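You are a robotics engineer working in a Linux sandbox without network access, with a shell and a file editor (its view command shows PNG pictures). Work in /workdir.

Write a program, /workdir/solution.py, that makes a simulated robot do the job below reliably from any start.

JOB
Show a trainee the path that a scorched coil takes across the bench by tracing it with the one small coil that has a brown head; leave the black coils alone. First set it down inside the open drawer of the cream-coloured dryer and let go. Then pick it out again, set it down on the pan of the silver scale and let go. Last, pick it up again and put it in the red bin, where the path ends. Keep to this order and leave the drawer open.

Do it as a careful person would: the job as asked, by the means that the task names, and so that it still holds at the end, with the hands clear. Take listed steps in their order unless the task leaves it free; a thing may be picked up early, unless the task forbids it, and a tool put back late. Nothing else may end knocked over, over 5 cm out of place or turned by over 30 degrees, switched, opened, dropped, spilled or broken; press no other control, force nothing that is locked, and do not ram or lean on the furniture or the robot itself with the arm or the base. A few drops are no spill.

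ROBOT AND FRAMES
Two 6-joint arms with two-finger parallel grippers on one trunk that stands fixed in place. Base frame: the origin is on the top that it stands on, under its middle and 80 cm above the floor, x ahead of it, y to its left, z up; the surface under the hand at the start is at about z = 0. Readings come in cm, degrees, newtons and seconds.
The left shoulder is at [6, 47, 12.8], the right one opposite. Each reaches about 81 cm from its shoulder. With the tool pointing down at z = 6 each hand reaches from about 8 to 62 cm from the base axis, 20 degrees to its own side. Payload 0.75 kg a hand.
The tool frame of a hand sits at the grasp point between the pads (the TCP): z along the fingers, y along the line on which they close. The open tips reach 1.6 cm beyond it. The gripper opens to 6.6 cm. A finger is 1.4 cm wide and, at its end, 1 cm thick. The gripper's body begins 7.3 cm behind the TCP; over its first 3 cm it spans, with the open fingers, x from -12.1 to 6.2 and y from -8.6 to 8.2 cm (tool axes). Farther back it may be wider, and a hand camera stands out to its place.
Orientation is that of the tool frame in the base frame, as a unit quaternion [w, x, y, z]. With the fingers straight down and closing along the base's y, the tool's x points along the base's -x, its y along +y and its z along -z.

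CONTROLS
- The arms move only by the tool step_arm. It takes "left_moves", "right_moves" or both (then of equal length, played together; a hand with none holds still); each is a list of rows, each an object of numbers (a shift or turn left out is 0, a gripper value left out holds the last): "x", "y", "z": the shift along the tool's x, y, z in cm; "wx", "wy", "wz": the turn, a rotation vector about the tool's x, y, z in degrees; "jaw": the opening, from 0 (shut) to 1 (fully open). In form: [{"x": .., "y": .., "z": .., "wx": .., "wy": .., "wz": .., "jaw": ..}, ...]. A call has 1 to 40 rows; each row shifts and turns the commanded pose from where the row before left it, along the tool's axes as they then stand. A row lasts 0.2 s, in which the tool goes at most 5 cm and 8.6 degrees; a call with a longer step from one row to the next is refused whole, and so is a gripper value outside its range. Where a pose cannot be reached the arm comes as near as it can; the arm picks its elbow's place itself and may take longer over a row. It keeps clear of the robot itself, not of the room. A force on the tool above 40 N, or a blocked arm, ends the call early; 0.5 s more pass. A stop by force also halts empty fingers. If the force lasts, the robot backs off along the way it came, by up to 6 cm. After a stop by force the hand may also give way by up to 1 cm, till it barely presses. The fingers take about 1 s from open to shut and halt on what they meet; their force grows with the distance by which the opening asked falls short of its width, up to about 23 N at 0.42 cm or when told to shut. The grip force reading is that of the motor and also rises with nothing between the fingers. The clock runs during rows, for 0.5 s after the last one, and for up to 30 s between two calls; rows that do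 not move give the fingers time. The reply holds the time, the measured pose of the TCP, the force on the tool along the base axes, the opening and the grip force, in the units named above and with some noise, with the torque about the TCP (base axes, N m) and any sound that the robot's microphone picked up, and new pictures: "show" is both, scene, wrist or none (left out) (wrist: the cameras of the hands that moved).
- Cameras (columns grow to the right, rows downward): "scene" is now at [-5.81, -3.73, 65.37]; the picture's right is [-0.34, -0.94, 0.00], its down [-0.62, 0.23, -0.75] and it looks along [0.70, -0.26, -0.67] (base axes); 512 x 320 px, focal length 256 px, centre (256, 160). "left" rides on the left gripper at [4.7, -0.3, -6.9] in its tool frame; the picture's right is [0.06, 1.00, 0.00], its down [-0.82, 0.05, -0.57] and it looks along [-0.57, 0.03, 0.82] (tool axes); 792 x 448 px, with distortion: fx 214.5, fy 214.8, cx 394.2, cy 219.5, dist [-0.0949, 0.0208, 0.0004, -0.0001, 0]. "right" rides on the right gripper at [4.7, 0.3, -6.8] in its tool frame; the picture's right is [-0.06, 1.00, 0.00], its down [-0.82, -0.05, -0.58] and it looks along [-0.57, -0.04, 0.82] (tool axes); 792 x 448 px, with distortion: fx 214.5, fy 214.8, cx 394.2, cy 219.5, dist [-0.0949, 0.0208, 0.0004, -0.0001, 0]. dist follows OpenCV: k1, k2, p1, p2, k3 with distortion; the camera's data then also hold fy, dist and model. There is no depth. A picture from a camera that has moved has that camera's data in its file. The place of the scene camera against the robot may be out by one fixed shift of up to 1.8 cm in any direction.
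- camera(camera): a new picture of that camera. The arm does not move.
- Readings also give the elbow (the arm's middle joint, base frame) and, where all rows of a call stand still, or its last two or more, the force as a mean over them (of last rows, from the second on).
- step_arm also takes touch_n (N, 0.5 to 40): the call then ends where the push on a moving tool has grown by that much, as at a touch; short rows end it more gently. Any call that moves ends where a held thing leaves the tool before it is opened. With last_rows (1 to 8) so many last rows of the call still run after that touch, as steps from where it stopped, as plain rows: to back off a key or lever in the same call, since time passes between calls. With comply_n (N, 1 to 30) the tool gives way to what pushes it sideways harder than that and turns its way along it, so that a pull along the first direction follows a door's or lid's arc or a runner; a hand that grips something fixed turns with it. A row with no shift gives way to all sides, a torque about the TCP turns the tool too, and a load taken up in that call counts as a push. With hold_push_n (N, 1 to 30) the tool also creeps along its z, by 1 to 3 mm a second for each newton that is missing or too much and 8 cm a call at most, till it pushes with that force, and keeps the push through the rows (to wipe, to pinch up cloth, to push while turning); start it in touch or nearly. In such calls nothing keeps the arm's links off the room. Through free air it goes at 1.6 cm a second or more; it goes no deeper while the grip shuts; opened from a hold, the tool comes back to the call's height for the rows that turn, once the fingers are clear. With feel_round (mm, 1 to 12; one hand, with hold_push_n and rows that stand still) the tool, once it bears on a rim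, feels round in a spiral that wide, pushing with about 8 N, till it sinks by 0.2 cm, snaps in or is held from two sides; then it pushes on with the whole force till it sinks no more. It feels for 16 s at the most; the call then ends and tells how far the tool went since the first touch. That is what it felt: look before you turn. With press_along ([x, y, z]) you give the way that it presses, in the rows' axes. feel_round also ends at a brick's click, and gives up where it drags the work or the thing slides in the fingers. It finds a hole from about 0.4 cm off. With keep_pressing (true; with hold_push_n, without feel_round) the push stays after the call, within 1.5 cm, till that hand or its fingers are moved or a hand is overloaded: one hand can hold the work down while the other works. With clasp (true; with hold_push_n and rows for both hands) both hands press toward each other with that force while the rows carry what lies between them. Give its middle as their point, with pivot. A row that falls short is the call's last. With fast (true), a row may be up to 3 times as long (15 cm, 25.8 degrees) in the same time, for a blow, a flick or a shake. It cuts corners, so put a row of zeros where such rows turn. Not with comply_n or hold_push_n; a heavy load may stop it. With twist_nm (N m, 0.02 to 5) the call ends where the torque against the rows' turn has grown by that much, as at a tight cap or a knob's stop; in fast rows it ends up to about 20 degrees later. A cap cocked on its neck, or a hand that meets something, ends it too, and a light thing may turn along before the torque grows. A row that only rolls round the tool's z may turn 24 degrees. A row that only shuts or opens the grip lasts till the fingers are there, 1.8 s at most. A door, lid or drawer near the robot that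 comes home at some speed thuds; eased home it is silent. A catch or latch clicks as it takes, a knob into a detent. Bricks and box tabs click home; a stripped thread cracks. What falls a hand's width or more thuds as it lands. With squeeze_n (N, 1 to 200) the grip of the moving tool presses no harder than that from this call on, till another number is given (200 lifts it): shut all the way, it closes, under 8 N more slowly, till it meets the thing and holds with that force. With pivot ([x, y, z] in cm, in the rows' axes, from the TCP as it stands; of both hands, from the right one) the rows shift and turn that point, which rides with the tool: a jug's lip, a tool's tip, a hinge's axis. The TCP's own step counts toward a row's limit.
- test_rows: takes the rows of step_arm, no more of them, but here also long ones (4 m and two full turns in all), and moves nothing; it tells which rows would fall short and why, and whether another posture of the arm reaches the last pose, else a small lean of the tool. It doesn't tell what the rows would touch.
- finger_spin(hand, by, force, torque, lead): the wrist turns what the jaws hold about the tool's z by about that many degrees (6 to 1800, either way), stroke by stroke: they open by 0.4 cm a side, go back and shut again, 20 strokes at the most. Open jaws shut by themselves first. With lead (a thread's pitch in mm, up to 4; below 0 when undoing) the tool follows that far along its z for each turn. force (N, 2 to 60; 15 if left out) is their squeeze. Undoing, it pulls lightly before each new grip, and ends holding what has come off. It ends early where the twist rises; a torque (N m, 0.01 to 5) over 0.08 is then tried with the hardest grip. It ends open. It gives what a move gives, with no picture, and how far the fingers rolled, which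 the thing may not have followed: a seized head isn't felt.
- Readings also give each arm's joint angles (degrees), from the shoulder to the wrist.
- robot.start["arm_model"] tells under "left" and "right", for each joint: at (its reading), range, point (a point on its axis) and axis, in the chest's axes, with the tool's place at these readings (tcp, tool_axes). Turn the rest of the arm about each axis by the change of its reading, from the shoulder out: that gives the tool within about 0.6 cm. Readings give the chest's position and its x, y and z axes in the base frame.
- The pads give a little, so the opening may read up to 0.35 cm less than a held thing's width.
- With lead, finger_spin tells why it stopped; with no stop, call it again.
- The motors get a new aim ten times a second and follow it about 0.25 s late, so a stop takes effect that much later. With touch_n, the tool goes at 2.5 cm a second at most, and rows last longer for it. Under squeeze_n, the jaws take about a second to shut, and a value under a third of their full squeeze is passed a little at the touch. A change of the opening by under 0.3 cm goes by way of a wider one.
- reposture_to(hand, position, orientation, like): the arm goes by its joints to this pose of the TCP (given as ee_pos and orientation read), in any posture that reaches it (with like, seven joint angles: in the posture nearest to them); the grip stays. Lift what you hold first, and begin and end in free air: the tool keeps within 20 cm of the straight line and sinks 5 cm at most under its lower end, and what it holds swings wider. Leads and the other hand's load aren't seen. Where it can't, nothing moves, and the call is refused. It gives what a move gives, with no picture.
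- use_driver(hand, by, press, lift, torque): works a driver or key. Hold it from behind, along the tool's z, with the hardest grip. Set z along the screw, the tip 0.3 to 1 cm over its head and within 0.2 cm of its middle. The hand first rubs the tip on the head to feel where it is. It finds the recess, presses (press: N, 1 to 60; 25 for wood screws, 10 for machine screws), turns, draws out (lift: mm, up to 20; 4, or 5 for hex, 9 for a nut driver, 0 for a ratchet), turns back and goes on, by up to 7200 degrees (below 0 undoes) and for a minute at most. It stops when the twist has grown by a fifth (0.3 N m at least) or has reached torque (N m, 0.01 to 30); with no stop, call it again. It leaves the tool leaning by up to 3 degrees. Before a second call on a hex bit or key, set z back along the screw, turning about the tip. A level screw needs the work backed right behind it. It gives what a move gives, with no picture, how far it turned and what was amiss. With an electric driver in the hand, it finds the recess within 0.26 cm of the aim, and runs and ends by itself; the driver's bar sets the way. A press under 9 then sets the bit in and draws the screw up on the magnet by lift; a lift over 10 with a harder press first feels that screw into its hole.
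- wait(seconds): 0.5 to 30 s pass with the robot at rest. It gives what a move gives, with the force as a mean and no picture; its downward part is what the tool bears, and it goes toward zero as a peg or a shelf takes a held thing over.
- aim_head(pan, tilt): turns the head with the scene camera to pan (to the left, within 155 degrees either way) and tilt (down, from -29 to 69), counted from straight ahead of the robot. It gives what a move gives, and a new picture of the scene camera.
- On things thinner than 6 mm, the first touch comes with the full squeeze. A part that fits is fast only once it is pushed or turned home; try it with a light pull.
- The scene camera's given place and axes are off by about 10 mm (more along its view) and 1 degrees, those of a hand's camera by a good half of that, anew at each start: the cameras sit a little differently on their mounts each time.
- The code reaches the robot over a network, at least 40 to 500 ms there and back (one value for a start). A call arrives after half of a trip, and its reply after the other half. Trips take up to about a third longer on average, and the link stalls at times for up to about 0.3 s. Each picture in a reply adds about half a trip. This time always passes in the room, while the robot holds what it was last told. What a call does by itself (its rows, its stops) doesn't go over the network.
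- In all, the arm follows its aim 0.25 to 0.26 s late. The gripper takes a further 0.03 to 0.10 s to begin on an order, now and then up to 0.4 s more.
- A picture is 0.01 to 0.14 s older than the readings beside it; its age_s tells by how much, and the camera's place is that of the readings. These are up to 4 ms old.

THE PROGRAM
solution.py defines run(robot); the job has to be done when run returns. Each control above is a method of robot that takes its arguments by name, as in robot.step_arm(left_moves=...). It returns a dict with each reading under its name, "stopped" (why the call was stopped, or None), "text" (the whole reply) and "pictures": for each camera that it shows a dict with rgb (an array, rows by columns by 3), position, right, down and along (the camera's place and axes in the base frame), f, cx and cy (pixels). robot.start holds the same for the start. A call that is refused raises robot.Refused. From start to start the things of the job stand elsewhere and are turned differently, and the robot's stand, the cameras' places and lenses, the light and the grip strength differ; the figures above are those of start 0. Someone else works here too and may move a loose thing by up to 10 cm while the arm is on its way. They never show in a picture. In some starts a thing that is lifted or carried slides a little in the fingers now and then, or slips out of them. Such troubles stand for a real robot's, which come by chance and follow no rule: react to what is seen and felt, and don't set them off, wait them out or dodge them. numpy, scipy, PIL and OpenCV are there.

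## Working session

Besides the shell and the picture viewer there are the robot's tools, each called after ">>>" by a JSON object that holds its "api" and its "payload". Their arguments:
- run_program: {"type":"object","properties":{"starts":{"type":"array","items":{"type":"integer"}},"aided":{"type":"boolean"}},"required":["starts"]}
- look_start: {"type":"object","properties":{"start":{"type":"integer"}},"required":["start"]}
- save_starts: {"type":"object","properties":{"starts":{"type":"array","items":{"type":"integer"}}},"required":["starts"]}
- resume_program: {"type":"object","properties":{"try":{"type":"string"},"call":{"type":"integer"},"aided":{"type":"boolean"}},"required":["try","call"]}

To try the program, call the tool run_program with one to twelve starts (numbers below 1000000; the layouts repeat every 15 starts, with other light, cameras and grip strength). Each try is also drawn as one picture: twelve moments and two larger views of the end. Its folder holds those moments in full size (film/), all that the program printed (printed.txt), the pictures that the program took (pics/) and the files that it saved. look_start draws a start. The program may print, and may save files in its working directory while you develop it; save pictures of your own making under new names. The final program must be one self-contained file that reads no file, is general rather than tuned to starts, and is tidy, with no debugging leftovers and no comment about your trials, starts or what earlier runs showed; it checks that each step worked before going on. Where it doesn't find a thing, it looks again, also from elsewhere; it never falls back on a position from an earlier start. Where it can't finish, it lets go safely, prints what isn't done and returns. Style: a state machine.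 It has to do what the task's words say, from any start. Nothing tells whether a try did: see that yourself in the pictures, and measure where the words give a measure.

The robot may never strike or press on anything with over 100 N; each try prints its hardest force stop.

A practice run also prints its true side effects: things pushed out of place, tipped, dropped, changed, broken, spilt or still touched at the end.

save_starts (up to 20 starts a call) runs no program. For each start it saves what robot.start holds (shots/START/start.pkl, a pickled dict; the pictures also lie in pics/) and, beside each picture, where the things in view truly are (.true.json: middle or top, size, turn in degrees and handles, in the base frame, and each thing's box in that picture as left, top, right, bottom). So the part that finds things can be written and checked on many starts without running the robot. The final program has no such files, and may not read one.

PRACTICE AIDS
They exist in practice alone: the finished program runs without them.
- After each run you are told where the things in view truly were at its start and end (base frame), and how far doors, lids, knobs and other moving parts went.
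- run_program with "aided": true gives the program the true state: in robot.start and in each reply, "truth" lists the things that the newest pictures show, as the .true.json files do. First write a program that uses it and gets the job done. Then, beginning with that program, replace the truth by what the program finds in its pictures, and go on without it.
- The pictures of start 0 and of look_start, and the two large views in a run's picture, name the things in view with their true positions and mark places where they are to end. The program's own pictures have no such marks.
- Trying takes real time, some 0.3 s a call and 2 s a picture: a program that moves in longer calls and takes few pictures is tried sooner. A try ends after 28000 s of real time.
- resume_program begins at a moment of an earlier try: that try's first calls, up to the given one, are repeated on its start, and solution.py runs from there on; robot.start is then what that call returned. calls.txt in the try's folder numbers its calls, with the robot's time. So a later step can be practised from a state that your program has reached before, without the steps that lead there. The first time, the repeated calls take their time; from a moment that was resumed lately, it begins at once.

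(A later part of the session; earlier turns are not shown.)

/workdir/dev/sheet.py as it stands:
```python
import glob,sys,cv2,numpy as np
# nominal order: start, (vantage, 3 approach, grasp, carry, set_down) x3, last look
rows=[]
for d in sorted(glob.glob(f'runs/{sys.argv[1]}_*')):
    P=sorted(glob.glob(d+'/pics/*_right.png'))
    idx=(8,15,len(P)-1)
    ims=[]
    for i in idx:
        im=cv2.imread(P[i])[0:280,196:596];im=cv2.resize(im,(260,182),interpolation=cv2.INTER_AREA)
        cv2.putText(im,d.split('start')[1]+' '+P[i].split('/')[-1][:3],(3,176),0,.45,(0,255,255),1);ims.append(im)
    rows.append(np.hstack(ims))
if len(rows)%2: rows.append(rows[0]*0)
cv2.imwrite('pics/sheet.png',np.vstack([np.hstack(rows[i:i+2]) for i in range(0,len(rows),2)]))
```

>>> {"api": "run_program", "payload": {"starts": [246315,52472,887118,155689,112790,366981,855218,243894,375805,536036,459237,764308]}}

```text
start 246315: the program ran to its end; ended at 315 s after 151 calls; force stops 0; side effects: none; picture: runs/022_start246315/film.png
truly, at the start (base frame, cm): coil part middle [29.2, -22.0, 3.4], turned 73.0 degrees; dryer drawer tray top [35.0, -49.0, 3.0], turned -90.0 degrees; parts scale pan top [60.6, -25.5, 1.8], turned -90.0 degrees; reject bin middle [46.9, 0.5, 2.5], turned -138.0 degrees; dryer heat switch middle [48.0, -49.0, 15.6], turned to 0.0 degrees (shut 0.0, open 90.0); dryer power switch middle [48.0, -40.5, 15.6], turned to 0.0 degrees (shut 0.0, open 90.0); press lever middle [29.9, 14.0, 27.8], turned to -0.0 degrees (shut 0.0, open 65.0); press ram middle [28.5, 18.0, 16.8], slid to -0.0 (shut 0.0, open 3.1); dryer drawer middle [30.5, -49.0, 4.9], slid to 16.0 (shut 0.0, open 16.0); parts scale tare button middle [50.2, -31.0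, 1.9], slid to -0.0 (shut 0.0, open 0.2); lid middle [55.0, -73.0, 10.6], turned -90.0 degrees; parts scale middle [58.8, -25.5, 0.9], turned -90.0 degrees; antistatic brush middle [27.0, -70.0, 1.7], turned -20.0 degrees; coil part middle [38.2, 36.6, 14.2], turned -91.0 degrees; drying salt tub middle [55.0, -73.0, 5.4], turned -90.0 degrees; coil part middle [47.0, 36.5, 14.2], turned -91.0 degrees
truly, at the end (base frame, cm): coil part middle [47.3, 0.7, 3.8], turned 147.0 degrees; dryer drawer tray top [35.0, -49.0, 3.0], turned -90.0 degrees; parts scale pan top [60.6, -25.5, 1.8], turned -90.0 degrees; reject bin middle [46.9, 0.5, 2.5], turned -138.0 degrees; dryer heat switch middle [48.0, -49.0, 15.6], turned to 0.0 degrees (shut 0.0, open 90.0); dryer power switch middle [48.0, -40.5, 15.6], turned to 0.0 degrees (shut 0.0, open 90.0); coil part middle [38.4, 48.8, 14.2], turned -92.0 degrees; coil part middle [47.2, 48.6, 14.2], turned -91.0 degrees; dryer start button middle [48.0, -57.5, 14.6], slid to -0.0 (shut 0.0, open 0.4); coil part middle [47.1, 42.5, 14.2], turned -91.0 degrees; coil part middle [47.3, 54.7, 14.2], turned -91.0 degrees; coil part middle [38.2, 36.6, 14.2], turned -91.0 degrees; coil part middle [29.5, 42.9, 14.2], turned -91.0 degrees; coil part middle [38.7, 61.0, 14.2], turned -91.0 degrees; coil part middle [29.7, 55.0, 14.2], turned -91.0 degrees; coil part middle [47.0, 36.5, 14.2], turned -91.0 degrees
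truly, parts that move: dryer heat switch turns from 0 (shut) to 90 (open) degrees: 0 at the start, 0 to 0 on the way, 0 at the end; dryer power switch turns from 0 (shut) to 90 (open) degrees: 0 at the start, 0 to 0 on the way, 0 at the end; press lever turns from 0 (shut) to 65 (open) degrees: -0 at the start, -0 to -0 on the way, -0 at the end; press ram slides from 0 (shut) to 31 (open) mm: -0 at the start, -0 to -0 on the way, -0 at the end; dryer drawer slides from 0 (shut) to 160 (open) mm: 160 at the start, 159.5 to 160 on the way, 159.5 at the end; parts scale tare button slides from 0 (shut) to 2 (open) mm: -0 at the start, -0 to -0 on the way, -0 at the end; dryer start button slides from 0 (shut) to 4 (open) mm: -0 at the start, -0 to -0 on the way, -0 at the end; right conveyor roller one turns from 0 (shut) to 360 (open) degrees: 0 at the start, 0 to 0 on the way, 0 at the end
The coil is in its place at the dryer's drawer
The coil is in its place at the scale
The coil is in its place at the red bin
The path is traced

start 52472: the program ran to its end; ended at 313 s after 131 calls; force stops 0; side effects: none; picture: runs/022_start52472/film.png
truly, at the start (base frame, cm): coil part middle [0.8, -31.4, 3.4], turned 79.0 degrees; dryer drawer tray top [35.0, -49.0, 3.0], turned -90.0 degrees; parts scale pan top [38.6, -25.5, 1.8], turned -90.0 degrees; reject bin middle [13.8, -12.3, 2.5], turned -120.0 degrees; coil part middle [38.4, 48.8, 14.2], turned -92.0 degrees; coil part middle [47.2, 48.6, 14.2], turned -91.0 degrees; coil part middle [47.1, 42.6, 14.2], turned -91.0 degrees; coil part middle [47.3, 54.7, 14.2], turned -91.0 degrees; coil part middle [38.2, 36.6, 14.2], turned -91.0 degrees; coil part middle [29.7, 55.1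, 14.2], turned -91.0 degrees; coil part middle [38.6, 61.0, 14.2], turned -91.0 degrees; rework tray middle [45.0, 48.5, 6.0], turned -91.0 degrees; coil part middle [47.0, 36.5, 14.2], turned -91.0 degrees; coil part middle [47.4, 60.9, 14.2], turned -91.0 degrees; coil part middle [29.8, 61.2, 14.2], turned -90.0 degrees; coil part middle [38.4, 74.0, 14.2], turned -90.0 degrees
truly, at the end (base frame, cm): coil part middle [13.7, -12.0, 3.8], turned -15.0 degrees; dryer drawer tray top [35.0, -49.0, 3.0], turned -90.0 degrees; parts scale pan top [38.6, -25.5, 1.8], turned -90.0 degrees; reject bin middle [13.8, -12.3, 2.5], turned -120.0 degrees; coil part middle [38.4, 48.8, 14.2], turned -92.0 degrees; coil part middle [47.2, 48.6, 14.2], turned -91.0 degrees; coil part middle [47.1, 42.6, 14.2], turned -91.0 degrees; coil part middle [47.3, 54.7, 14.2], turned -91.0 degrees; coil part middle [29.5, 42.9, 14.2], turned -91.0 degrees; coil part middle [38.2, 36.6, 14.2], turned -91.0 degrees; coil part middle [29.7, 55.1, 14.2], turned -91.0 degrees; coil part middle [38.6, 61.0, 14.2], turned -91.0 degrees; rework tray middle [45.0, 48.5, 6.0], turned -91.0 degrees; coil part middle [47.0, 36.5, 14.2], turned -91.0 degrees; coil part middle [47.4, 60.9, 14.2], turned -91.0 degrees; coil part middle [29.8, 61.2, 14.2], turned -90.0 degrees
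truly, parts that move: dryer power switch turns from 0 (shut) to 90 (open) degrees: 0 at the start, 0 to 0 on the way, 0 at the end; dryer heat switch turns from 0 (shut) to 90 (open) degrees: 0 at the start, 0 to 0 on the way, 0 at the end; dryer start button slides from 0 (shut) to 4 (open) mm: -0 at the start, -0 to -0 on the way, -0 at the end; dryer drawer slides from 0 (shut) to 160 (open) mm: 160 at the start, 159.5 to 160 on the way, 159.8 at the end
The coil is in its place at the dryer's drawer
The coil is in its place at the scale
The coil is in its place at the red bin
The path is traced

start 887118: the program ran to its end; ended at 308 s after 144 calls; force stops 0; side effects: none; picture: runs/022_start887118/film.png
truly, at the start (base frame, cm): coil part middle [36.3, -18.9, 3.4], turned 80.0 degrees; dryer drawer tray top [35.0, -49.0, 3.0], turned -90.0 degrees; parts scale pan top [57.7, -25.5, 1.8], turned -90.0 degrees; reject bin middle [49.0, 5.6, 2.5], turned 151.0 degrees; coil part middle [38.4, 48.8, 14.2], turned -92.0 degrees; coil part middle [47.2, 48.6, 14.2], turned -91.0 degrees; coil part middle [47.1, 42.5, 14.2], turned -91.0 degrees; coil part middle [47.3, 54.7, 14.2], turned -91.0 degrees; coil part middle [38.2, 36.6, 14.2], turned -91.0 degrees; coil part middle [29.5, 42.9, 14.2], turned -91.0 degrees; coil part middle [29.7, 55.0, 14.2], turned -91.0 degrees; dryer power switch middle [48.0, -40.5, 15.6], turned to 0.0 degrees (shut 0.0, open 90.0); coil part middle [38.7, 61.0, 14.2], turned -91.0 degrees; coil part middle [47.0, 36.5, 14.2], turned -91.0 degrees; coil part middle [47.4, 60.9, 14.2], turned -91.0 degrees; coil part middle [29.8, 61.2, 14.2], turned -90.0 degrees
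truly, at the end (base frame, cm): coil part middle [49.0, 4.8, 3.8], turned 151.0 degrees; dryer drawer tray top [35.1, -49.0, 3.0], turned -90.0 degrees; parts scale pan top [57.7, -25.5, 1.8], turned -90.0 degrees; reject bin middle [49.0, 5.6, 2.5], turned 151.0 degrees; coil part middle [38.4, 48.8, 14.2], turned -92.0 degrees; coil part middle [47.2, 48.6, 14.2], turned -91.0 degrees; coil part middle [47.1, 42.5, 14.2], turned -91.0 degrees; coil part middle [47.3, 54.7, 14.2], turned -91.0 degrees; coil part middle [38.2, 36.6, 14.2], turned -91.0 degrees; coil part middle [29.5, 42.9, 14.2], turned -91.0 degrees; coil part middle [29.7, 55.0, 14.2], turned -91.0 degrees; coil part middle [38.7, 61.0, 14.2], turned -91.0 degrees; coil part middle [47.0, 36.5, 14.2], turned -91.0 degrees; coil part middle [47.4, 60.9, 14.2], turned -91.0 degrees; coil part middle [29.8, 61.2, 14.2], turned -90.0 degrees; rework tray middle [45.0, 48.5, 6.0], turned -91.0 degrees
truly, parts that move: dryer power switch turns from 0 (shut) to 90 (open) degrees: 0 at the start, 0 to 0 on the way, 0 at the end; tenth test probe slides from 0 (shut) to 6 (open) mm: -0 at the start, -0 to -0 on the way, -0 at the end; parts scale tare button slides from 0 (shut) to 2 (open) mm: -0 at the start, -0 to -0 on the way, -0 at the end; dryer drawer slides from 0 (shut) to 160 (open) mm: 160 at the start, 158.2 to 160 on the way, 158.8 at the end; dryer heat switch turns from 0 (shut) to 90 (open) degrees: 0 at the start, 0 to 0 on the way, 0 at the end; dryer start button slides from 0 (shut) to 4 (open) mm: -0 at the start, -0 to -0 on the way, -0 at the end; press lever turns from 0 (shut) to 65 (open) degrees: -0 at the start, -0 to -0 on the way, -0 at the end; press ram slides from 0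 (shut) to 31 (open) mm: -0 at the start, -0 to -0 on the way, -0 at the end
The coil is in its place at the dryer's drawer
The coil is in its place at the scale
The coil is in its place at the red bin
The path is traced

start 155689: the program ran to its end; ended at 310 s after 152 calls; force stops 0; side effects: none; picture: runs/022_start155689/film.png
truly, at the start (base frame, cm): coil part middle [8.0, -16.7, 3.4], turned 132.0 degrees; dryer drawer tray top [35.0, -34.0, 3.0], turned -90.0 degrees; parts scale pan top [33.1, -10.5, 1.8], turned -90.0 degrees; reject bin middle [8.4, 17.1, 2.5], turned -22.0 degrees; coil part middle [38.2, 51.6, 14.2], turned -91.0 degrees; coil part middle [47.0, 51.5, 14.2], turned -91.0 degrees; coil part middle [47.1, 57.6, 14.2], turned -91.0 degrees; coil part middle [29.5, 57.9, 14.2], turned -91.0 degrees; coil part middle [38.4, 63.8, 14.2], turned -92.0 degrees; press ram middle [28.5, 33.1, 16.8], slid to -0.0 (shut 0.0, open 3.1); coil part middle [47.2, 63.6, 14.2], turned -91.0 degrees; press lever middle [29.8, 29.0, 27.8], turned to -0.0 degrees (shut 0.0, open 65.0); rework tray middle [45.0, 63.5, 6.0], turned -91.0 degrees; coil part middle [47.3, 69.7, 14.2], turned -91.0 degrees; coil part middle [29.7, 70.1, 14.2], turned -91.0 degrees; coil part middle [38.6, 76.0, 14.2], turned -91.0 degrees
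truly, at the end (base frame, cm): coil part middle [8.3, 17.6, 3.8], turned -158.0 degrees; dryer drawer tray top [35.1, -34.0, 3.0], turned -90.0 degrees; parts scale pan top [33.1, -10.5, 1.8], turned -90.0 degrees; reject bin middle [8.4, 17.1, 2.5], turned -22.0 degrees; coil part middle [38.2, 51.6, 14.2], turned -91.0 degrees; coil part middle [47.0, 51.5, 14.2], turned -91.0 degrees; coil part middle [47.1, 57.6, 14.2], turned -91.0 degrees; coil part middle [29.5, 57.9, 14.2], turned -91.0 degrees; coil part middle [38.4, 63.8, 14.2], turned -92.0 degrees; press ram middle [28.5, 33.1, 16.8], slid to -0.0 (shut 0.0, open 3.1); coil part middle [47.2, 63.6, 14.2], turned -91.0 degrees; press lever middle [29.8, 29.0, 27.8], turned to -0.0 degrees (shut 0.0, open 65.0); rework tray middle [45.0, 63.5, 6.0], turned -91.0 degrees; coil part middle [47.3, 69.7, 14.2], turned -91.0 degrees; coil part middle [29.7, 70.1, 14.2], turned -91.0 degrees; dryer start button middle [48.0, -42.5, 14.6], slid to -0.0 (shut 0.0, open 0.4)
truly, parts that move: press ram slides from 0 (shut) to 31 (open) mm: -0 at the start, -0 to -0 on the way, -0 at the end; press lever turns from 0 (shut) to 65 (open) degrees: -0 at the start, -0 to -0 on the way, -0 at the end; dryer start button slides from 0 (shut) to 4 (open) mm: -0 at the start, -0 to -0 on the way, -0 at the end; dryer heat switch turns from 0 (shut) to 90 (open) degrees: 0 at the start, 0 to 0 on the way, 0 at the end; parts scale tare button slides from 0 (shut) to 2 (open) mm: -0 at the start, -0 to -0 on the way, -0 at the end; dryer drawer slides from 0 (shut) to 160 (open) mm: 160 at the start, 159.2 to 160 on the way, 159.2 at the end; dryer power switch turns from 0 (shut) to 90 (open) degrees: 0 at the start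, 0 to 0 on the way, 0 at the end
The coil is in its place at the dryer's drawer
The coil is in its place at the scale
The coil is in its place at the red bin
The path is traced

start 112790: the program ran to its end; ended at 338 s after 144 calls; force stops 0; side effects: none; picture: runs/022_start112790/film.png
truly, at the start (base frame, cm): coil part middle [21.5, -35.3, 3.4], turned 46.0 degrees; dryer drawer tray top [35.0, -54.0, 3.0], turned -90.0 degrees; parts scale pan top [41.8, -20.7, 1.8], turned -90.0 degrees; reject bin middle [19.7, -0.9, 2.5], turned -83.0 degrees; coil part middle [38.4, 43.8, 14.2], turned -92.0 degrees; coil part middle [47.3, 49.7, 14.2], turned -91.0 degrees; coil part middle [38.7, 56.0, 14.2], turned -91.0 degrees; coil part middle [47.2, 43.6, 14.2], turned -91.0 degrees; coil part middle [29.7, 50.0, 14.2], turned -91.0 degrees; coil part middle [47.4, 55.9, 14.2], turned -91.0 degrees; coil part middle [47.1, 37.5, 14.2], turned -91.0 degrees; coil part middle [29.8, 56.2, 14.2], turned -90.0 degrees; rework tray middle [45.0, 43.5, 6.0], turned -91.0 degrees; coil part middle [29.5, 37.9, 14.2], turned -91.0 degrees; coil part middle [38.2, 31.6, 14.2], turned -91.0 degrees; coil part middle [47.0, 31.5, 14.2], turned -91.0 degrees
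truly, at the end (base frame, cm): coil part middle [20.0, -0.7, 3.8], turned -21.0 degrees; dryer drawer tray top [35.0, -54.0, 3.0], turned -90.0 degrees; parts scale pan top [41.8, -20.7, 1.8], turned -90.0 degrees; reject bin middle [19.7, -0.9, 2.5], turned -83.0 degrees; coil part middle [38.4, 43.8, 14.2], turned -92.0 degrees; coil part middle [47.3, 49.7, 14.2], turned -91.0 degrees; coil part middle [38.7, 56.0, 14.2], turned -91.0 degrees; coil part middle [47.2, 43.6, 14.2], turned -91.0 degrees; coil part middle [29.7, 50.0, 14.2], turned -91.0 degrees; coil part middle [47.4, 55.9, 14.2], turned -91.0 degrees; coil part middle [47.1, 37.5, 14.2], turned -91.0 degrees; coil part middle [29.8, 56.2, 14.2], turned -90.0 degrees; rework tray middle [45.0, 43.5, 6.0], turned -91.0 degrees; coil part middle [29.5, 37.9, 14.2], turned -91.0 degrees; coil part middle [38.2, 31.6, 14.2], turned -91.0 degrees; coil part middle [47.0, 31.5, 14.2], turned -91.0 degrees
truly, parts that move: parts scale tare button slides from 0 (shut) to 2 (open) mm: -0 at the start, -0 to -0 on the way, -0 at the end; dryer drawer slides from 0 (shut) to 160 (open) mm: 160 at the start, 159.6 to 160 on the way, 159.7 at the end; dryer heat switch turns from 0 (shut) to 90 (open) degrees: 0 at the start, 0 to 0 on the way, 0 at the end; dryer start button slides from 0 (shut) to 4 (open) mm: -0 at the start, -0 to -0 on the way, -0 at the end; press lever turns from 0 (shut) to 65 (open) degrees: -0 at the start, -0 to -0 on the way, -0 at the end; press ram slides from 0 (shut) to 31 (open) mm: -0 at the start, -0 to -0 on the way, -0 at the end
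The coil is in its place at the dryer's drawer
The coil is in its place at the scale
The coil is in its place at the red bin
The path is traced

start 366981: the program ran to its end; ended at 297 s after 134 calls; force stops 0; side effects: none; picture: runs/022_start366981/film.png
truly, at the start (base frame, cm): coil part middle [19.1, -32.4, 3.4], turned -7.0 degrees; dryer drawer tray top [35.0, -49.0, 3.0], turned -90.0 degrees; parts scale pan top [56.7, -25.5, 1.8], turned -90.0 degrees; reject bin middle [53.8, -5.8, 2.5], turned -154.0 degrees; coil part middle [38.4, 48.8, 14.2], turned -92.0 degrees; coil part middle [47.2, 48.6, 14.2], turned -91.0 degrees; coil part middle [47.1, 42.6, 14.2], turned -91.0 degrees; coil part middle [47.3, 54.7, 14.2], turned -91.0 degrees; coil part middle [38.2, 36.6, 14.2], turned -91.0 degrees; coil part middle [29.7, 55.1, 14.2], turned -91.0 degrees; coil part middle [38.6, 61.0, 14.2], turned -91.0 degrees; rework tray middle [45.0, 48.5, 6.0], turned -91.0 degrees; coil part middle [47.0, 36.5, 14.2], turned -91.0 degrees; coil part middle [47.4, 60.9, 14.2], turned -91.0 degrees; coil part middle [29.8, 61.2, 14.2], turned -90.0 degrees; coil part middle [38.4, 74.0, 14.2], turned -90.0 degrees
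truly, at the end (base frame, cm): coil part middle [54.1, -5.5, 3.8], turned -48.0 degrees; dryer drawer tray top [35.0, -49.0, 3.0], turned -90.0 degrees; parts scale pan top [56.7, -25.5, 1.8], turned -90.0 degrees; reject bin middle [54.0, -5.7, 2.5], turned -154.0 degrees; coil part middle [38.4, 48.8, 14.2], turned -92.0 degrees; coil part middle [47.2, 48.6, 14.2], turned -91.0 degrees; coil part middle [47.1, 42.6, 14.2], turned -91.0 degrees; coil part middle [47.3, 54.7, 14.2], turned -91.0 degrees; coil part middle [29.5, 42.9, 14.2], turned -91.0 degrees; coil part middle [38.2, 36.6, 14.2], turned -91.0 degrees; coil part middle [29.7, 55.1, 14.2], turned -91.0 degrees; coil part middle [38.6, 61.0, 14.2], turned -91.0 degrees; rework tray middle [45.0, 48.5, 6.0], turned -91.0 degrees; coil part middle [47.0, 36.5, 14.2], turned -91.0 degrees; coil part middle [47.4, 60.9, 14.2], turned -91.0 degrees; coil part middle [29.8, 61.2, 14.2], turned -90.0 degrees
truly, parts that move: dryer heat switch turns from 0 (shut) to 90 (open) degrees: 0 at the start, 0 to 0 on the way, 0 at the end; dryer drawer slides from 0 (shut) to 160 (open) mm: 160 at the start, 159.7 to 160 on the way, 159.7 at the end; dryer start button slides from 0 (shut) to 4 (open) mm: -0 at the start, -0 to -0 on the way, -0 at the end; dryer power switch turns from 0 (shut) to 90 (open) degrees: 0 at the start, 0 to 0 on the way, 0 at the end; parts scale tare button slides from 0 (shut) to 2 (open) mm: -0 at the start, -0 to -0 on the way, -0 at the end
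The coil is in its place at the dryer's drawer
The coil is in its place at the scale
The coil is in its place at the red bin
The path is traced

start 855218: the program ran to its end; ended at 354 s after 140 calls; force stops 0; side effects: none; picture: runs/022_start855218/film.png
truly, at the start (base frame, cm): coil part middle [10.2, -22.1, 3.4], turned 83.0 degrees; dryer drawer tray top [35.0, -49.0, 3.0], turned -90.0 degrees; parts scale pan top [38.7, -25.5, 1.8], turned -90.0 degrees; reject bin middle [21.6, 4.2, 2.5], turned 169.0 degrees; coil part middle [38.4, 48.8, 14.2], turned -92.0 degrees; coil part middle [47.2, 48.6, 14.2], turned -91.0 degrees; coil part middle [47.1, 42.5, 14.2], turned -91.0 degrees; coil part middle [47.3, 54.7, 14.2], turned -91.0 degrees; coil part middle [29.5, 42.9, 14.2], turned -91.0 degrees; coil part middle [38.2, 36.6, 14.2], turned -91.0 degrees; coil part middle [29.7, 55.0, 14.2], turned -91.0 degrees; coil part middle [47.0, 36.5, 14.2], turned -91.0 degrees; coil part middle [38.7, 61.0, 14.2], turned -91.0 degrees; rework tray middle [45.0, 48.5, 6.0], turned -91.0 degrees; coil part middle [47.4, 60.9, 14.2], turned -91.0 degrees; coil part middle [29.8, 61.2, 14.2], turned -90.0 degrees
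truly, at the end (base frame, cm): coil part middle [21.9, 4.8, 3.8], turned 169.0 degrees; dryer drawer tray top [35.1, -49.0, 3.0], turned -90.0 degrees; parts scale pan top [38.7, -25.5, 1.8], turned -90.0 degrees; reject bin middle [21.6, 4.2, 2.5], turned 169.0 degrees; coil part middle [38.4, 48.8, 14.2], turned -92.0 degrees; coil part middle [47.2, 48.6, 14.2], turned -91.0 degrees; coil part middle [47.1, 42.5, 14.2], turned -91.0 degrees; coil part middle [47.3, 54.7, 14.2], turned -91.0 degrees; coil part middle [38.2, 36.6, 14.2], turned -91.0 degrees; coil part middle [29.5, 42.9, 14.2], turned -91.0 degrees; coil part middle [29.7, 55.0, 14.2], turned -91.0 degrees; coil part middle [47.0, 36.5, 14.2], turned -91.0 degrees; coil part middle [38.7, 61.0, 14.2], turned -91.0 degrees; rework tray middle [45.0, 48.5, 6.0], turned -91.0 degrees; coil part middle [47.4, 60.9, 14.2], turned -91.0 degrees; coil part middle [29.8, 61.2, 14.2], turned -90.0 degrees
truly, parts that move: dryer drawer slides from 0 (shut) to 160 (open) mm: 160 at the start, 159 to 160 on the way, 159 at the end; dryer heat switch turns from 0 (shut) to 90 (open) degrees: 0 at the start, 0 to 0 on the way, 0 at the end; dryer power switch turns from 0 (shut) to 90 (open) degrees: 0 at the start, 0 to 0 on the way, 0 at the end; parts scale tare button slides from 0 (shut) to 2 (open) mm: -0 at the start, -0 to -0 on the way, -0 at the end; press ram slides from 0 (shut) to 31 (open) mm: -0 at the start, -0 to -0 on the way, -0 at the end
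The coil is in its place at the dryer's drawer
The coil is in its place at the scale
The coil is in its place at the red bin
The path is traced

start 243894: the program ran to its end; ended at 368 s after 167 calls; force stops 0; side effects: none; picture: runs/022_start243894/film.png
truly, at the start (base frame, cm): coil part middle [32.3, -26.1, 3.4], turned -121.0 degrees; dryer drawer tray top [35.0, -49.0, 3.0], turned -90.0 degrees; parts scale pan top [59.5, -25.5, 1.8], turned -90.0 degrees; reject bin middle [56.8, 3.7, 2.5], turned -172.0 degrees; coil part middle [38.4, 48.8, 14.2], turned -92.0 degrees; coil part middle [47.2, 48.6, 14.2], turned -91.0 degrees; coil part middle [47.1, 42.5, 14.2], turned -91.0 degrees; coil part middle [47.3, 54.7, 14.2], turned -91.0 degrees; coil part middle [38.2, 36.6, 14.2], turned -91.0 degrees; coil part middle [29.5, 42.9, 14.2], turned -91.0 degrees; coil part middle [29.7, 55.0, 14.2], turned -91.0 degrees; coil part middle [47.0, 36.5, 14.2], turned -91.0 degrees; rework tray middle [45.0, 48.5, 6.0], turned -91.0 degrees; coil part middle [38.7, 61.0, 14.2], turned -91.0 degrees; coil part middle [47.4, 60.9, 14.2], turned -91.0 degrees; coil part middle [29.8, 61.2, 14.2], turned -90.0 degrees
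truly, at the end (base frame, cm): coil part middle [56.8, 4.7, 3.8], turned -47.0 degrees; dryer drawer tray top [35.0, -49.0, 3.0], turned -90.0 degrees; parts scale pan top [59.5, -25.5, 1.8], turned -90.0 degrees; reject bin middle [56.6, 3.4, 2.5], turned -172.0 degrees; coil part middle [38.4, 48.8, 14.2], turned -92.0 degrees; coil part middle [47.2, 48.6, 14.2], turned -91.0 degrees; coil part middle [47.1, 42.5, 14.2], turned -91.0 degrees; coil part middle [47.3, 54.7, 14.2], turned -91.0 degrees; coil part middle [29.5, 42.9, 14.2], turned -91.0 degrees; coil part middle [38.2, 36.6, 14.2], turned -91.0 degrees; coil part middle [29.7, 55.0, 14.2], turned -91.0 degrees; coil part middle [47.0, 36.5, 14.2], turned -91.0 degrees; coil part middle [38.7, 61.0, 14.2], turned -91.0 degrees; rework tray middle [45.0, 48.5, 6.0], turned -91.0 degrees; coil part middle [47.4, 60.9, 14.2], turned -91.0 degrees; coil part middle [29.8, 61.2, 14.2], turned -90.0 degrees
truly, parts that move: dryer heat switch turns from 0 (shut) to 90 (open) degrees: 0 at the start, 0 to 0 on the way, 0 at the end; dryer drawer slides from 0 (shut) to 160 (open) mm: 160 at the start, 159.9 to 160 on the way, 160 at the end; dryer start button slides from 0 (shut) to 4 (open) mm: -0 at the start, -0 to -0 on the way, -0 at the end; dryer power switch turns from 0 (shut) to 90 (open) degrees: 0 at the start, 0 to 0 on the way, 0 at the end
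The coil is in its place at the dryer's drawer
The coil is in its place at the scale
The coil is in its place at the red bin
The path is traced

start 375805: the program ran to its end; ended at 354 s after 151 calls; force stops 0; side effects: none; picture: runs/022_start375805/film.png
truly, at the start (base frame, cm): coil part middle [7.2, -6.0, 3.4], turned -54.0 degrees; dryer drawer tray top [35.0, -34.0, 3.0], turned -90.0 degrees; parts scale pan top [25.3, -10.5, 1.8], turned -90.0 degrees; reject bin middle [12.4, 13.4, 2.5], turned 91.0 degrees; coil part middle [38.2, 51.6, 14.2], turned -91.0 degrees; coil part middle [47.0, 51.5, 14.2], turned -91.0 degrees; dryer heat switch middle [48.0, -34.0, 15.6], turned to 0.0 degrees (shut 0.0, open 90.0); coil part middle [47.1, 57.5, 14.2], turned -91.0 degrees; dryer power switch middle [48.0, -25.5, 15.6], turned to 0.0 degrees (shut 0.0, open 90.0); dryer start button middle [48.0, -42.5, 14.6], slid to -0.0 (shut 0.0, open 0.4); coil part middle [29.6, 57.9, 14.2], turned -91.0 degrees; coil part middle [38.4, 63.8, 14.2], turned -92.0 degrees; press ram middle [28.5, 33.0, 16.8], slid to -0.0 (shut 0.0, open 3.1); dryer drawer middle [30.5, -34.0, 4.9], slid to 16.0 (shut 0.0, open 16.0); press lever middle [29.9, 29.0, 27.8], turned to -0.0 degrees (shut 0.0, open 65.0); rework tray middle [45.0, 63.5, 6.0], turned -91.0 degrees
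truly, at the end (base frame, cm): coil part middle [12.4, 13.8, 3.8], turned -13.0 degrees; dryer drawer tray top [35.0, -34.0, 3.0], turned -90.0 degrees; parts scale pan top [25.3, -10.5, 1.8], turned -90.0 degrees; reject bin middle [12.4, 13.4, 2.5], turned 91.0 degrees; coil part middle [38.2, 51.6, 14.2], turned -91.0 degrees; coil part middle [47.0, 51.5, 14.2], turned -91.0 degrees; coil part middle [47.1, 57.5, 14.2], turned -91.0 degrees; coil part middle [29.6, 57.9, 14.2], turned -91.0 degrees; coil part middle [38.4, 63.8, 14.2], turned -92.0 degrees; press ram middle [28.5, 33.0, 16.8], slid to -0.0 (shut 0.0, open 3.1); coil part middle [47.2, 63.6, 14.2], turned -91.0 degrees; press lever middle [29.9, 29.0, 27.8], turned to -0.0 degrees (shut 0.0, open 65.0); rework tray middle [45.0, 63.5, 6.0], turned -91.0 degrees; coil part middle [47.3, 69.7, 14.2], turned -91.0 degrees; coil part middle [29.7, 70.0, 14.2], turned -91.0 degrees; dryer start button middle [48.0, -42.5, 14.6], slid to -0.0 (shut 0.0, open 0.4)
truly, parts that move: dryer heat switch turns from 0 (shut) to 90 (open) degrees: 0 at the start, 0 to 0 on the way, 0 at the end; dryer power switch turns from 0 (shut) to 90 (open) degrees: 0 at the start, 0 to 0 on the way, 0 at the end; dryer start button slides from 0 (shut) to 4 (open) mm: -0 at the start, -0 to -0 on the way, -0 at the end; press ram slides from 0 (shut) to 31 (open) mm: -0 at the start, -0 to -0 on the way, -0 at the end; dryer drawer slides from 0 (shut) to 160 (open) mm: 160 at the start, 159.9 to 160 on the way, 160 at the end; press lever turns from 0 (shut) to 65 (open) degrees: -0 at the start, -0 to -0 on the way, -0 at the end; parts scale tare button slides from 0 (shut) to 2 (open) mm: -0 at the start, -0 to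 -0 on the way, -0 at the end
The coil is in its place at the dryer's drawer
The coil is in its place at the scale
The coil is in its place at the red bin
The path is traced

start 536036: the program ran to its end; ended at 311 s after 145 calls; force stops 0; side effects: none; picture: runs/022_start536036/film.png
truly, at the start (base frame, cm): coil part middle [26.4, -32.9, 3.4], turned -75.0 degrees; dryer drawer tray top [35.0, -54.0, 3.0], turned -90.0 degrees; parts scale pan top [48.3, -30.5, 1.8], turned -90.0 degrees; reject bin middle [46.8, -1.6, 2.5], turned 174.0 degrees; coil part middle [38.4, 43.8, 14.2], turned -92.0 degrees; coil part middle [47.3, 49.7, 14.2], turned -91.0 degrees; coil part middle [38.7, 56.0, 14.2], turned -91.0 degrees; coil part middle [47.2, 43.6, 14.2], turned -91.0 degrees; coil part middle [29.7, 50.0, 14.2], turned -91.0 degrees; coil part middle [47.4, 55.9, 14.2], turned -91.0 degrees; coil part middle [47.1, 37.5, 14.2], turned -91.0 degrees; coil part middle [29.8, 56.2, 14.2], turned -90.0 degrees; coil part middle [29.5, 37.9, 14.2], turned -91.0 degrees; tenth test probe middle [38.4, 69.0, 28.0], slid to -0.0 (shut 0.0, open 0.6); coil part middle [38.2, 31.6, 14.2], turned -91.0 degrees; ninth test probe middle [38.4, 70.9, 28.0], slid to -0.0 (shut 0.0, open 0.6)
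truly, at the end (base frame, cm): coil part middle [46.7, -1.3, 3.8], turned -64.0 degrees; dryer drawer tray top [35.0, -54.0, 3.0], turned -90.0 degrees; parts scale pan top [48.3, -30.5, 1.8], turned -90.0 degrees; reject bin middle [46.8, -1.6, 2.5], turned 174.0 degrees; coil part middle [38.4, 43.8, 14.2], turned -92.0 degrees; coil part middle [47.3, 49.7, 14.2], turned -91.0 degrees; coil part middle [38.7, 56.0, 14.2], turned -91.0 degrees; coil part middle [47.2, 43.6, 14.2], turned -91.0 degrees; coil part middle [29.7, 50.0, 14.2], turned -91.0 degrees; coil part middle [47.4, 55.9, 14.2], turned -91.0 degrees; coil part middle [47.1, 37.5, 14.2], turned -91.0 degrees; coil part middle [29.8, 56.2, 14.2], turned -90.0 degrees; coil part middle [29.5, 37.9, 14.2], turned -91.0 degrees; tenth test probe middle [38.4, 69.0, 28.0], slid to -0.0 (shut 0.0, open 0.6); coil part middle [38.2, 31.6, 14.2], turned -91.0 degrees; ninth test probe middle [38.4, 70.9, 28.0], slid to -0.0 (shut 0.0, open 0.6)
truly, parts that move: tenth test probe slides from 0 (shut) to 6 (open) mm: -0 at the start, -0 to -0 on the way, -0 at the end; ninth test probe slides from 0 (shut) to 6 (open) mm: -0 at the start, -0 to -0 on the way, -0 at the end; parts scale tare button slides from 0 (shut) to 2 (open) mm: -0 at the start, -0 to -0 on the way, -0 at the end; dryer drawer slides from 0 (shut) to 160 (open) mm: 160 at the start, 160 to 160 on the way, 160 at the end; dryer heat switch turns from 0 (shut) to 90 (open) degrees: 0 at the start, 0 to 0 on the way, 0 at the end; dryer power switch turns from 0 (shut) to 90 (open) degrees: 0 at the start, 0 to 0 on the way, 0 at the end; dryer start button slides from 0 (shut) to 4 (open) mm: -0 at the start, -0 to -0 on the way, -0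 at the end; press lever turns from 0 (shut) to 65 (open) degrees: -0 at the start, -0 to -0 on the way, -0 at the end
The coil is in its place at the dryer's drawer
The coil is in its place at the scale
The coil is in its place at the red bin
The path is traced

start 459237: the program ran to its end; ended at 338 s after 136 calls; force stops 0; side effects: none; picture: runs/022_start459237/film.png
truly, at the start (base frame, cm): coil part middle [9.4, -31.5, 3.4], turned -117.0 degrees; dryer drawer tray top [35.0, -49.0, 3.0], turned -90.0 degrees; parts scale pan top [27.1, -25.5, 1.8], turned -90.0 degrees; reject bin middle [15.1, 4.6, 2.5], turned 160.0 degrees; coil part middle [38.4, 48.8, 14.2], turned -92.0 degrees; coil part middle [47.2, 48.6, 14.2], turned -91.0 degrees; coil part middle [47.1, 42.6, 14.2], turned -91.0 degrees; coil part middle [47.3, 54.7, 14.2], turned -91.0 degrees; coil part middle [29.5, 42.9, 14.2], turned -91.0 degrees; coil part middle [38.2, 36.6, 14.2], turned -91.0 degrees; coil part middle [29.7, 55.1, 14.2], turned -91.0 degrees; coil part middle [38.6, 61.0, 14.2], turned -91.0 degrees; dryer heat switch middle [48.0, -49.0, 15.6], turned to 0.0 degrees (shut 0.0, open 90.0); dryer power switch middle [48.0, -40.5, 15.6], turned to 0.0 degrees (shut 0.0, open 90.0); rework tray middle [45.0, 48.5, 6.0], turned -91.0 degrees; coil part middle [29.8, 61.2, 14.2], turned -90.0 degrees
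truly, at the end (base frame, cm): coil part middle [15.3, 4.9, 3.8], turned -156.0 degrees; dryer drawer tray top [35.0, -49.0, 3.0], turned -90.0 degrees; parts scale pan top [27.1, -25.5, 1.8], turned -90.0 degrees; reject bin middle [15.1, 4.6, 2.5], turned 160.0 degrees; coil part middle [38.4, 48.8, 14.2], turned -92.0 degrees; coil part middle [47.2, 48.6, 14.2], turned -91.0 degrees; coil part middle [47.1, 42.6, 14.2], turned -91.0 degrees; coil part middle [47.3, 54.7, 14.2], turned -91.0 degrees; coil part middle [29.5, 42.9, 14.2], turned -91.0 degrees; coil part middle [38.2, 36.6, 14.2], turned -91.0 degrees; coil part middle [29.7, 55.1, 14.2], turned -91.0 degrees; coil part middle [38.6, 61.0, 14.2], turned -91.0 degrees; coil part middle [47.0, 36.5, 14.2], turned -91.0 degrees; coil part middle [47.4, 60.9, 14.2], turned -91.0 degrees; coil part middle [29.8, 61.2, 14.2], turned -90.0 degrees; rework tray middle [45.0, 48.5, 6.0], turned -91.0 degrees
truly, parts that move: dryer heat switch turns from 0 (shut) to 90 (open) degrees: 0 at the start, 0 to 0 on the way, 0 at the end; dryer power switch turns from 0 (shut) to 90 (open) degrees: 0 at the start, 0 to 0 on the way, 0 at the end; tenth test probe slides from 0 (shut) to 6 (open) mm: -0 at the start, -0 to -0 on the way, -0 at the end; ninth test probe slides from 0 (shut) to 6 (open) mm: -0 at the start, -0 to -0 on the way, -0 at the end; parts scale tare button slides from 0 (shut) to 2 (open) mm: -0 at the start, -0 to -0 on the way, -0 at the end; dryer start button slides from 0 (shut) to 4 (open) mm: -0 at the start, -0 to -0 on the way, -0 at the end; dryer drawer slides from 0 (shut) to 160 (open) mm: 160 at the start, 159.8 to 160 on the way, 160 at the end; press lever turns from 0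 (shut) to 65 (open) degrees: -0 at the start, -0 to -0 on the way, -0 at the end
The coil is in its place at the dryer's drawer
The coil is in its place at the scale
The coil is in its place at the red bin
The path is traced

start 764308: the program ran to its end; ended at 329 s after 136 calls; force stops 0; side effects: none; picture: runs/022_start764308/film.png
truly, at the start (base frame, cm): coil part middle [11.2, -30.0, 3.4], turned 166.0 degrees; dryer drawer tray top [35.0, -49.0, 3.0], turned -90.0 degrees; parts scale pan top [31.7, -25.5, 1.8], turned -90.0 degrees; reject bin middle [23.9, -6.6, 2.5], turned 3.0 degrees; coil part middle [38.4, 48.8, 14.2], turned -92.0 degrees; coil part middle [47.2, 48.6, 14.2], turned -91.0 degrees; coil part middle [47.1, 42.6, 14.2], turned -91.0 degrees; coil part middle [47.3, 54.7, 14.2], turned -91.0 degrees; coil part middle [38.2, 36.6, 14.2], turned -91.0 degrees; coil part middle [29.5, 42.9, 14.2], turned -91.0 degrees; coil part middle [29.7, 55.1, 14.2], turned -91.0 degrees; coil part middle [47.0, 36.5, 14.2], turned -91.0 degrees; coil part middle [38.6, 61.0, 14.2], turned -91.0 degrees; dryer heat switch middle [48.0, -49.0, 15.6], turned to 0.0 degrees (shut 0.0, open 90.0); dryer power switch middle [48.0, -40.5, 15.6], turned to 0.0 degrees (shut 0.0, open 90.0); coil part middle [29.8, 61.2, 14.2], turned -90.0 degrees
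truly, at the end (base frame, cm): coil part middle [24.5, -6.4, 3.8], turned 123.0 degrees; dryer drawer tray top [35.2, -49.0, 3.0], turned -90.0 degrees; parts scale pan top [31.7, -25.5, 1.8], turned -90.0 degrees; reject bin middle [23.9, -6.6, 2.5], turned 3.0 degrees; coil part middle [38.4, 48.8, 14.2], turned -92.0 degrees; coil part middle [47.2, 48.6, 14.2], turned -91.0 degrees; coil part middle [47.1, 42.6, 14.2], turned -91.0 degrees; coil part middle [47.3, 54.7, 14.2], turned -91.0 degrees; coil part middle [38.2, 36.6, 14.2], turned -91.0 degrees; coil part middle [29.5, 42.9, 14.2], turned -91.0 degrees; coil part middle [29.7, 55.1, 14.2], turned -91.0 degrees; coil part middle [47.0, 36.5, 14.2], turned -91.0 degrees; coil part middle [38.6, 61.0, 14.2], turned -91.0 degrees; coil part middle [47.4, 60.9, 14.2], turned -91.0 degrees; coil part middle [29.8, 61.2, 14.2], turned -90.0 degrees; rework tray middle [45.0, 48.5, 6.0], turned -91.0 degrees
truly, parts that move: dryer heat switch turns from 0 (shut) to 90 (open) degrees: 0 at the start, 0 to 0 on the way, 0 at the end; dryer power switch turns from 0 (shut) to 90 (open) degrees: 0 at the start, 0 to 0 on the way, 0 at the end; parts scale tare button slides from 0 (shut) to 2 (open) mm: -0 at the start, -0 to -0 on the way, -0 at the end; dryer drawer slides from 0 (shut) to 160 (open) mm: 160 at the start, 158.4 to 160 on the way, 158.4 at the end; dryer start button slides from 0 (shut) to 4 (open) mm: -0 at the start, -0 to -0 on the way, -0 at the end; press lever turns from 0 (shut) to 65 (open) degrees: -0 at the start, -0 to -0 on the way, -0 at the end
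The coil is in its place at the dryer's drawer
The coil is in its place at the scale
The coil is in its place at the red bin
The path is traced
```

```bash
cd /workdir && for d in runs/022_*; do echo $d $(ls $d/pics/*right*.png | wc -l) $(md5sum < $d/solution.py); done; md5sum solution.py; python dev/sheet.py 022
```

```text
runs/022_start112790 23 6473c9a0a1af5005a1a2fc9eb2bbe12c -
runs/022_start155689 23 6473c9a0a1af5005a1a2fc9eb2bbe12c -
runs/022_start243894 23 6473c9a0a1af5005a1a2fc9eb2bbe12c -
runs/022_start246315 23 6473c9a0a1af5005a1a2fc9eb2bbe12c -
runs/022_start366981 23 6473c9a0a1af5005a1a2fc9eb2bbe12c -
runs/022_start375805 23 6473c9a0a1af5005a1a2fc9eb2bbe12c -
runs/022_start459237 23 6473c9a0a1af5005a1a2fc9eb2bbe12c -
runs/022_start52472 23 6473c9a0a1af5005a1a2fc9eb2bbe12c -
runs/022_start536036 23 6473c9a0a1af5005a1a2fc9eb2bbe12c -
runs/022_start764308 23 6473c9a0a1af5005a1a2fc9eb2bbe12c -
runs/022_start855218 23 6473c9a0a1af5005a1a2fc9eb2bbe12c -
runs/022_start887118 23 6473c9a0a1af5005a1a2fc9eb2bbe12c -
6473c9a0a1af5005a1a2fc9eb2bbe12c  solution.py
```

View /workdir/pics/sheet.png

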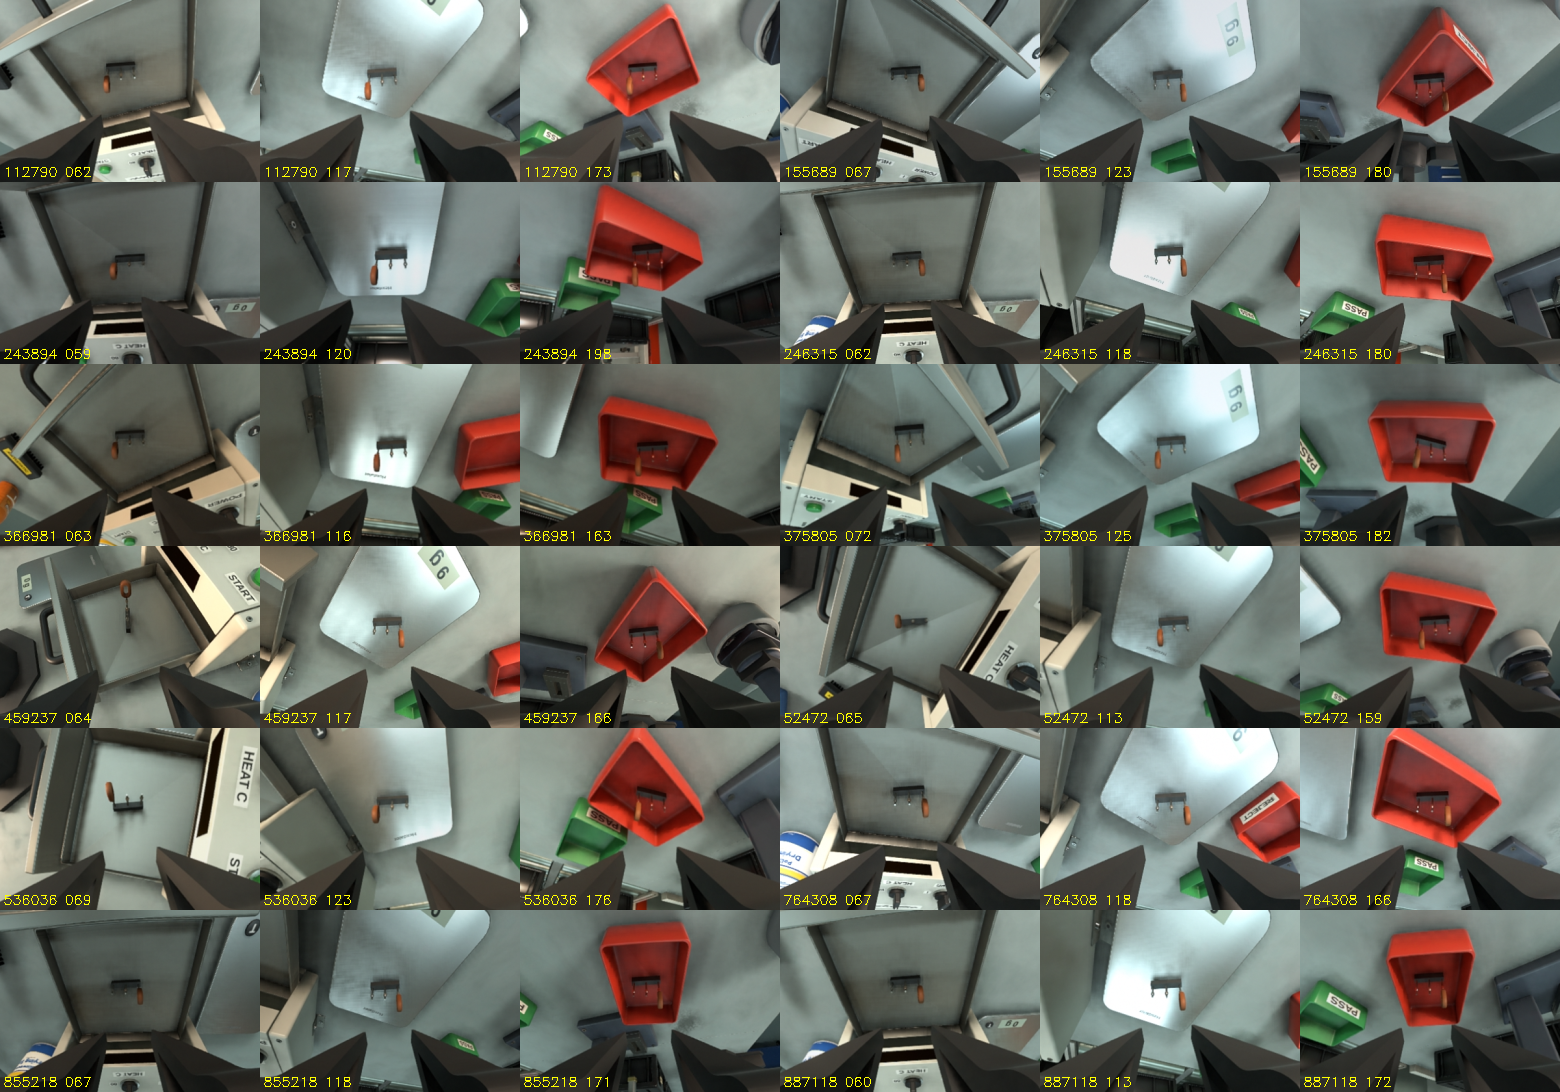

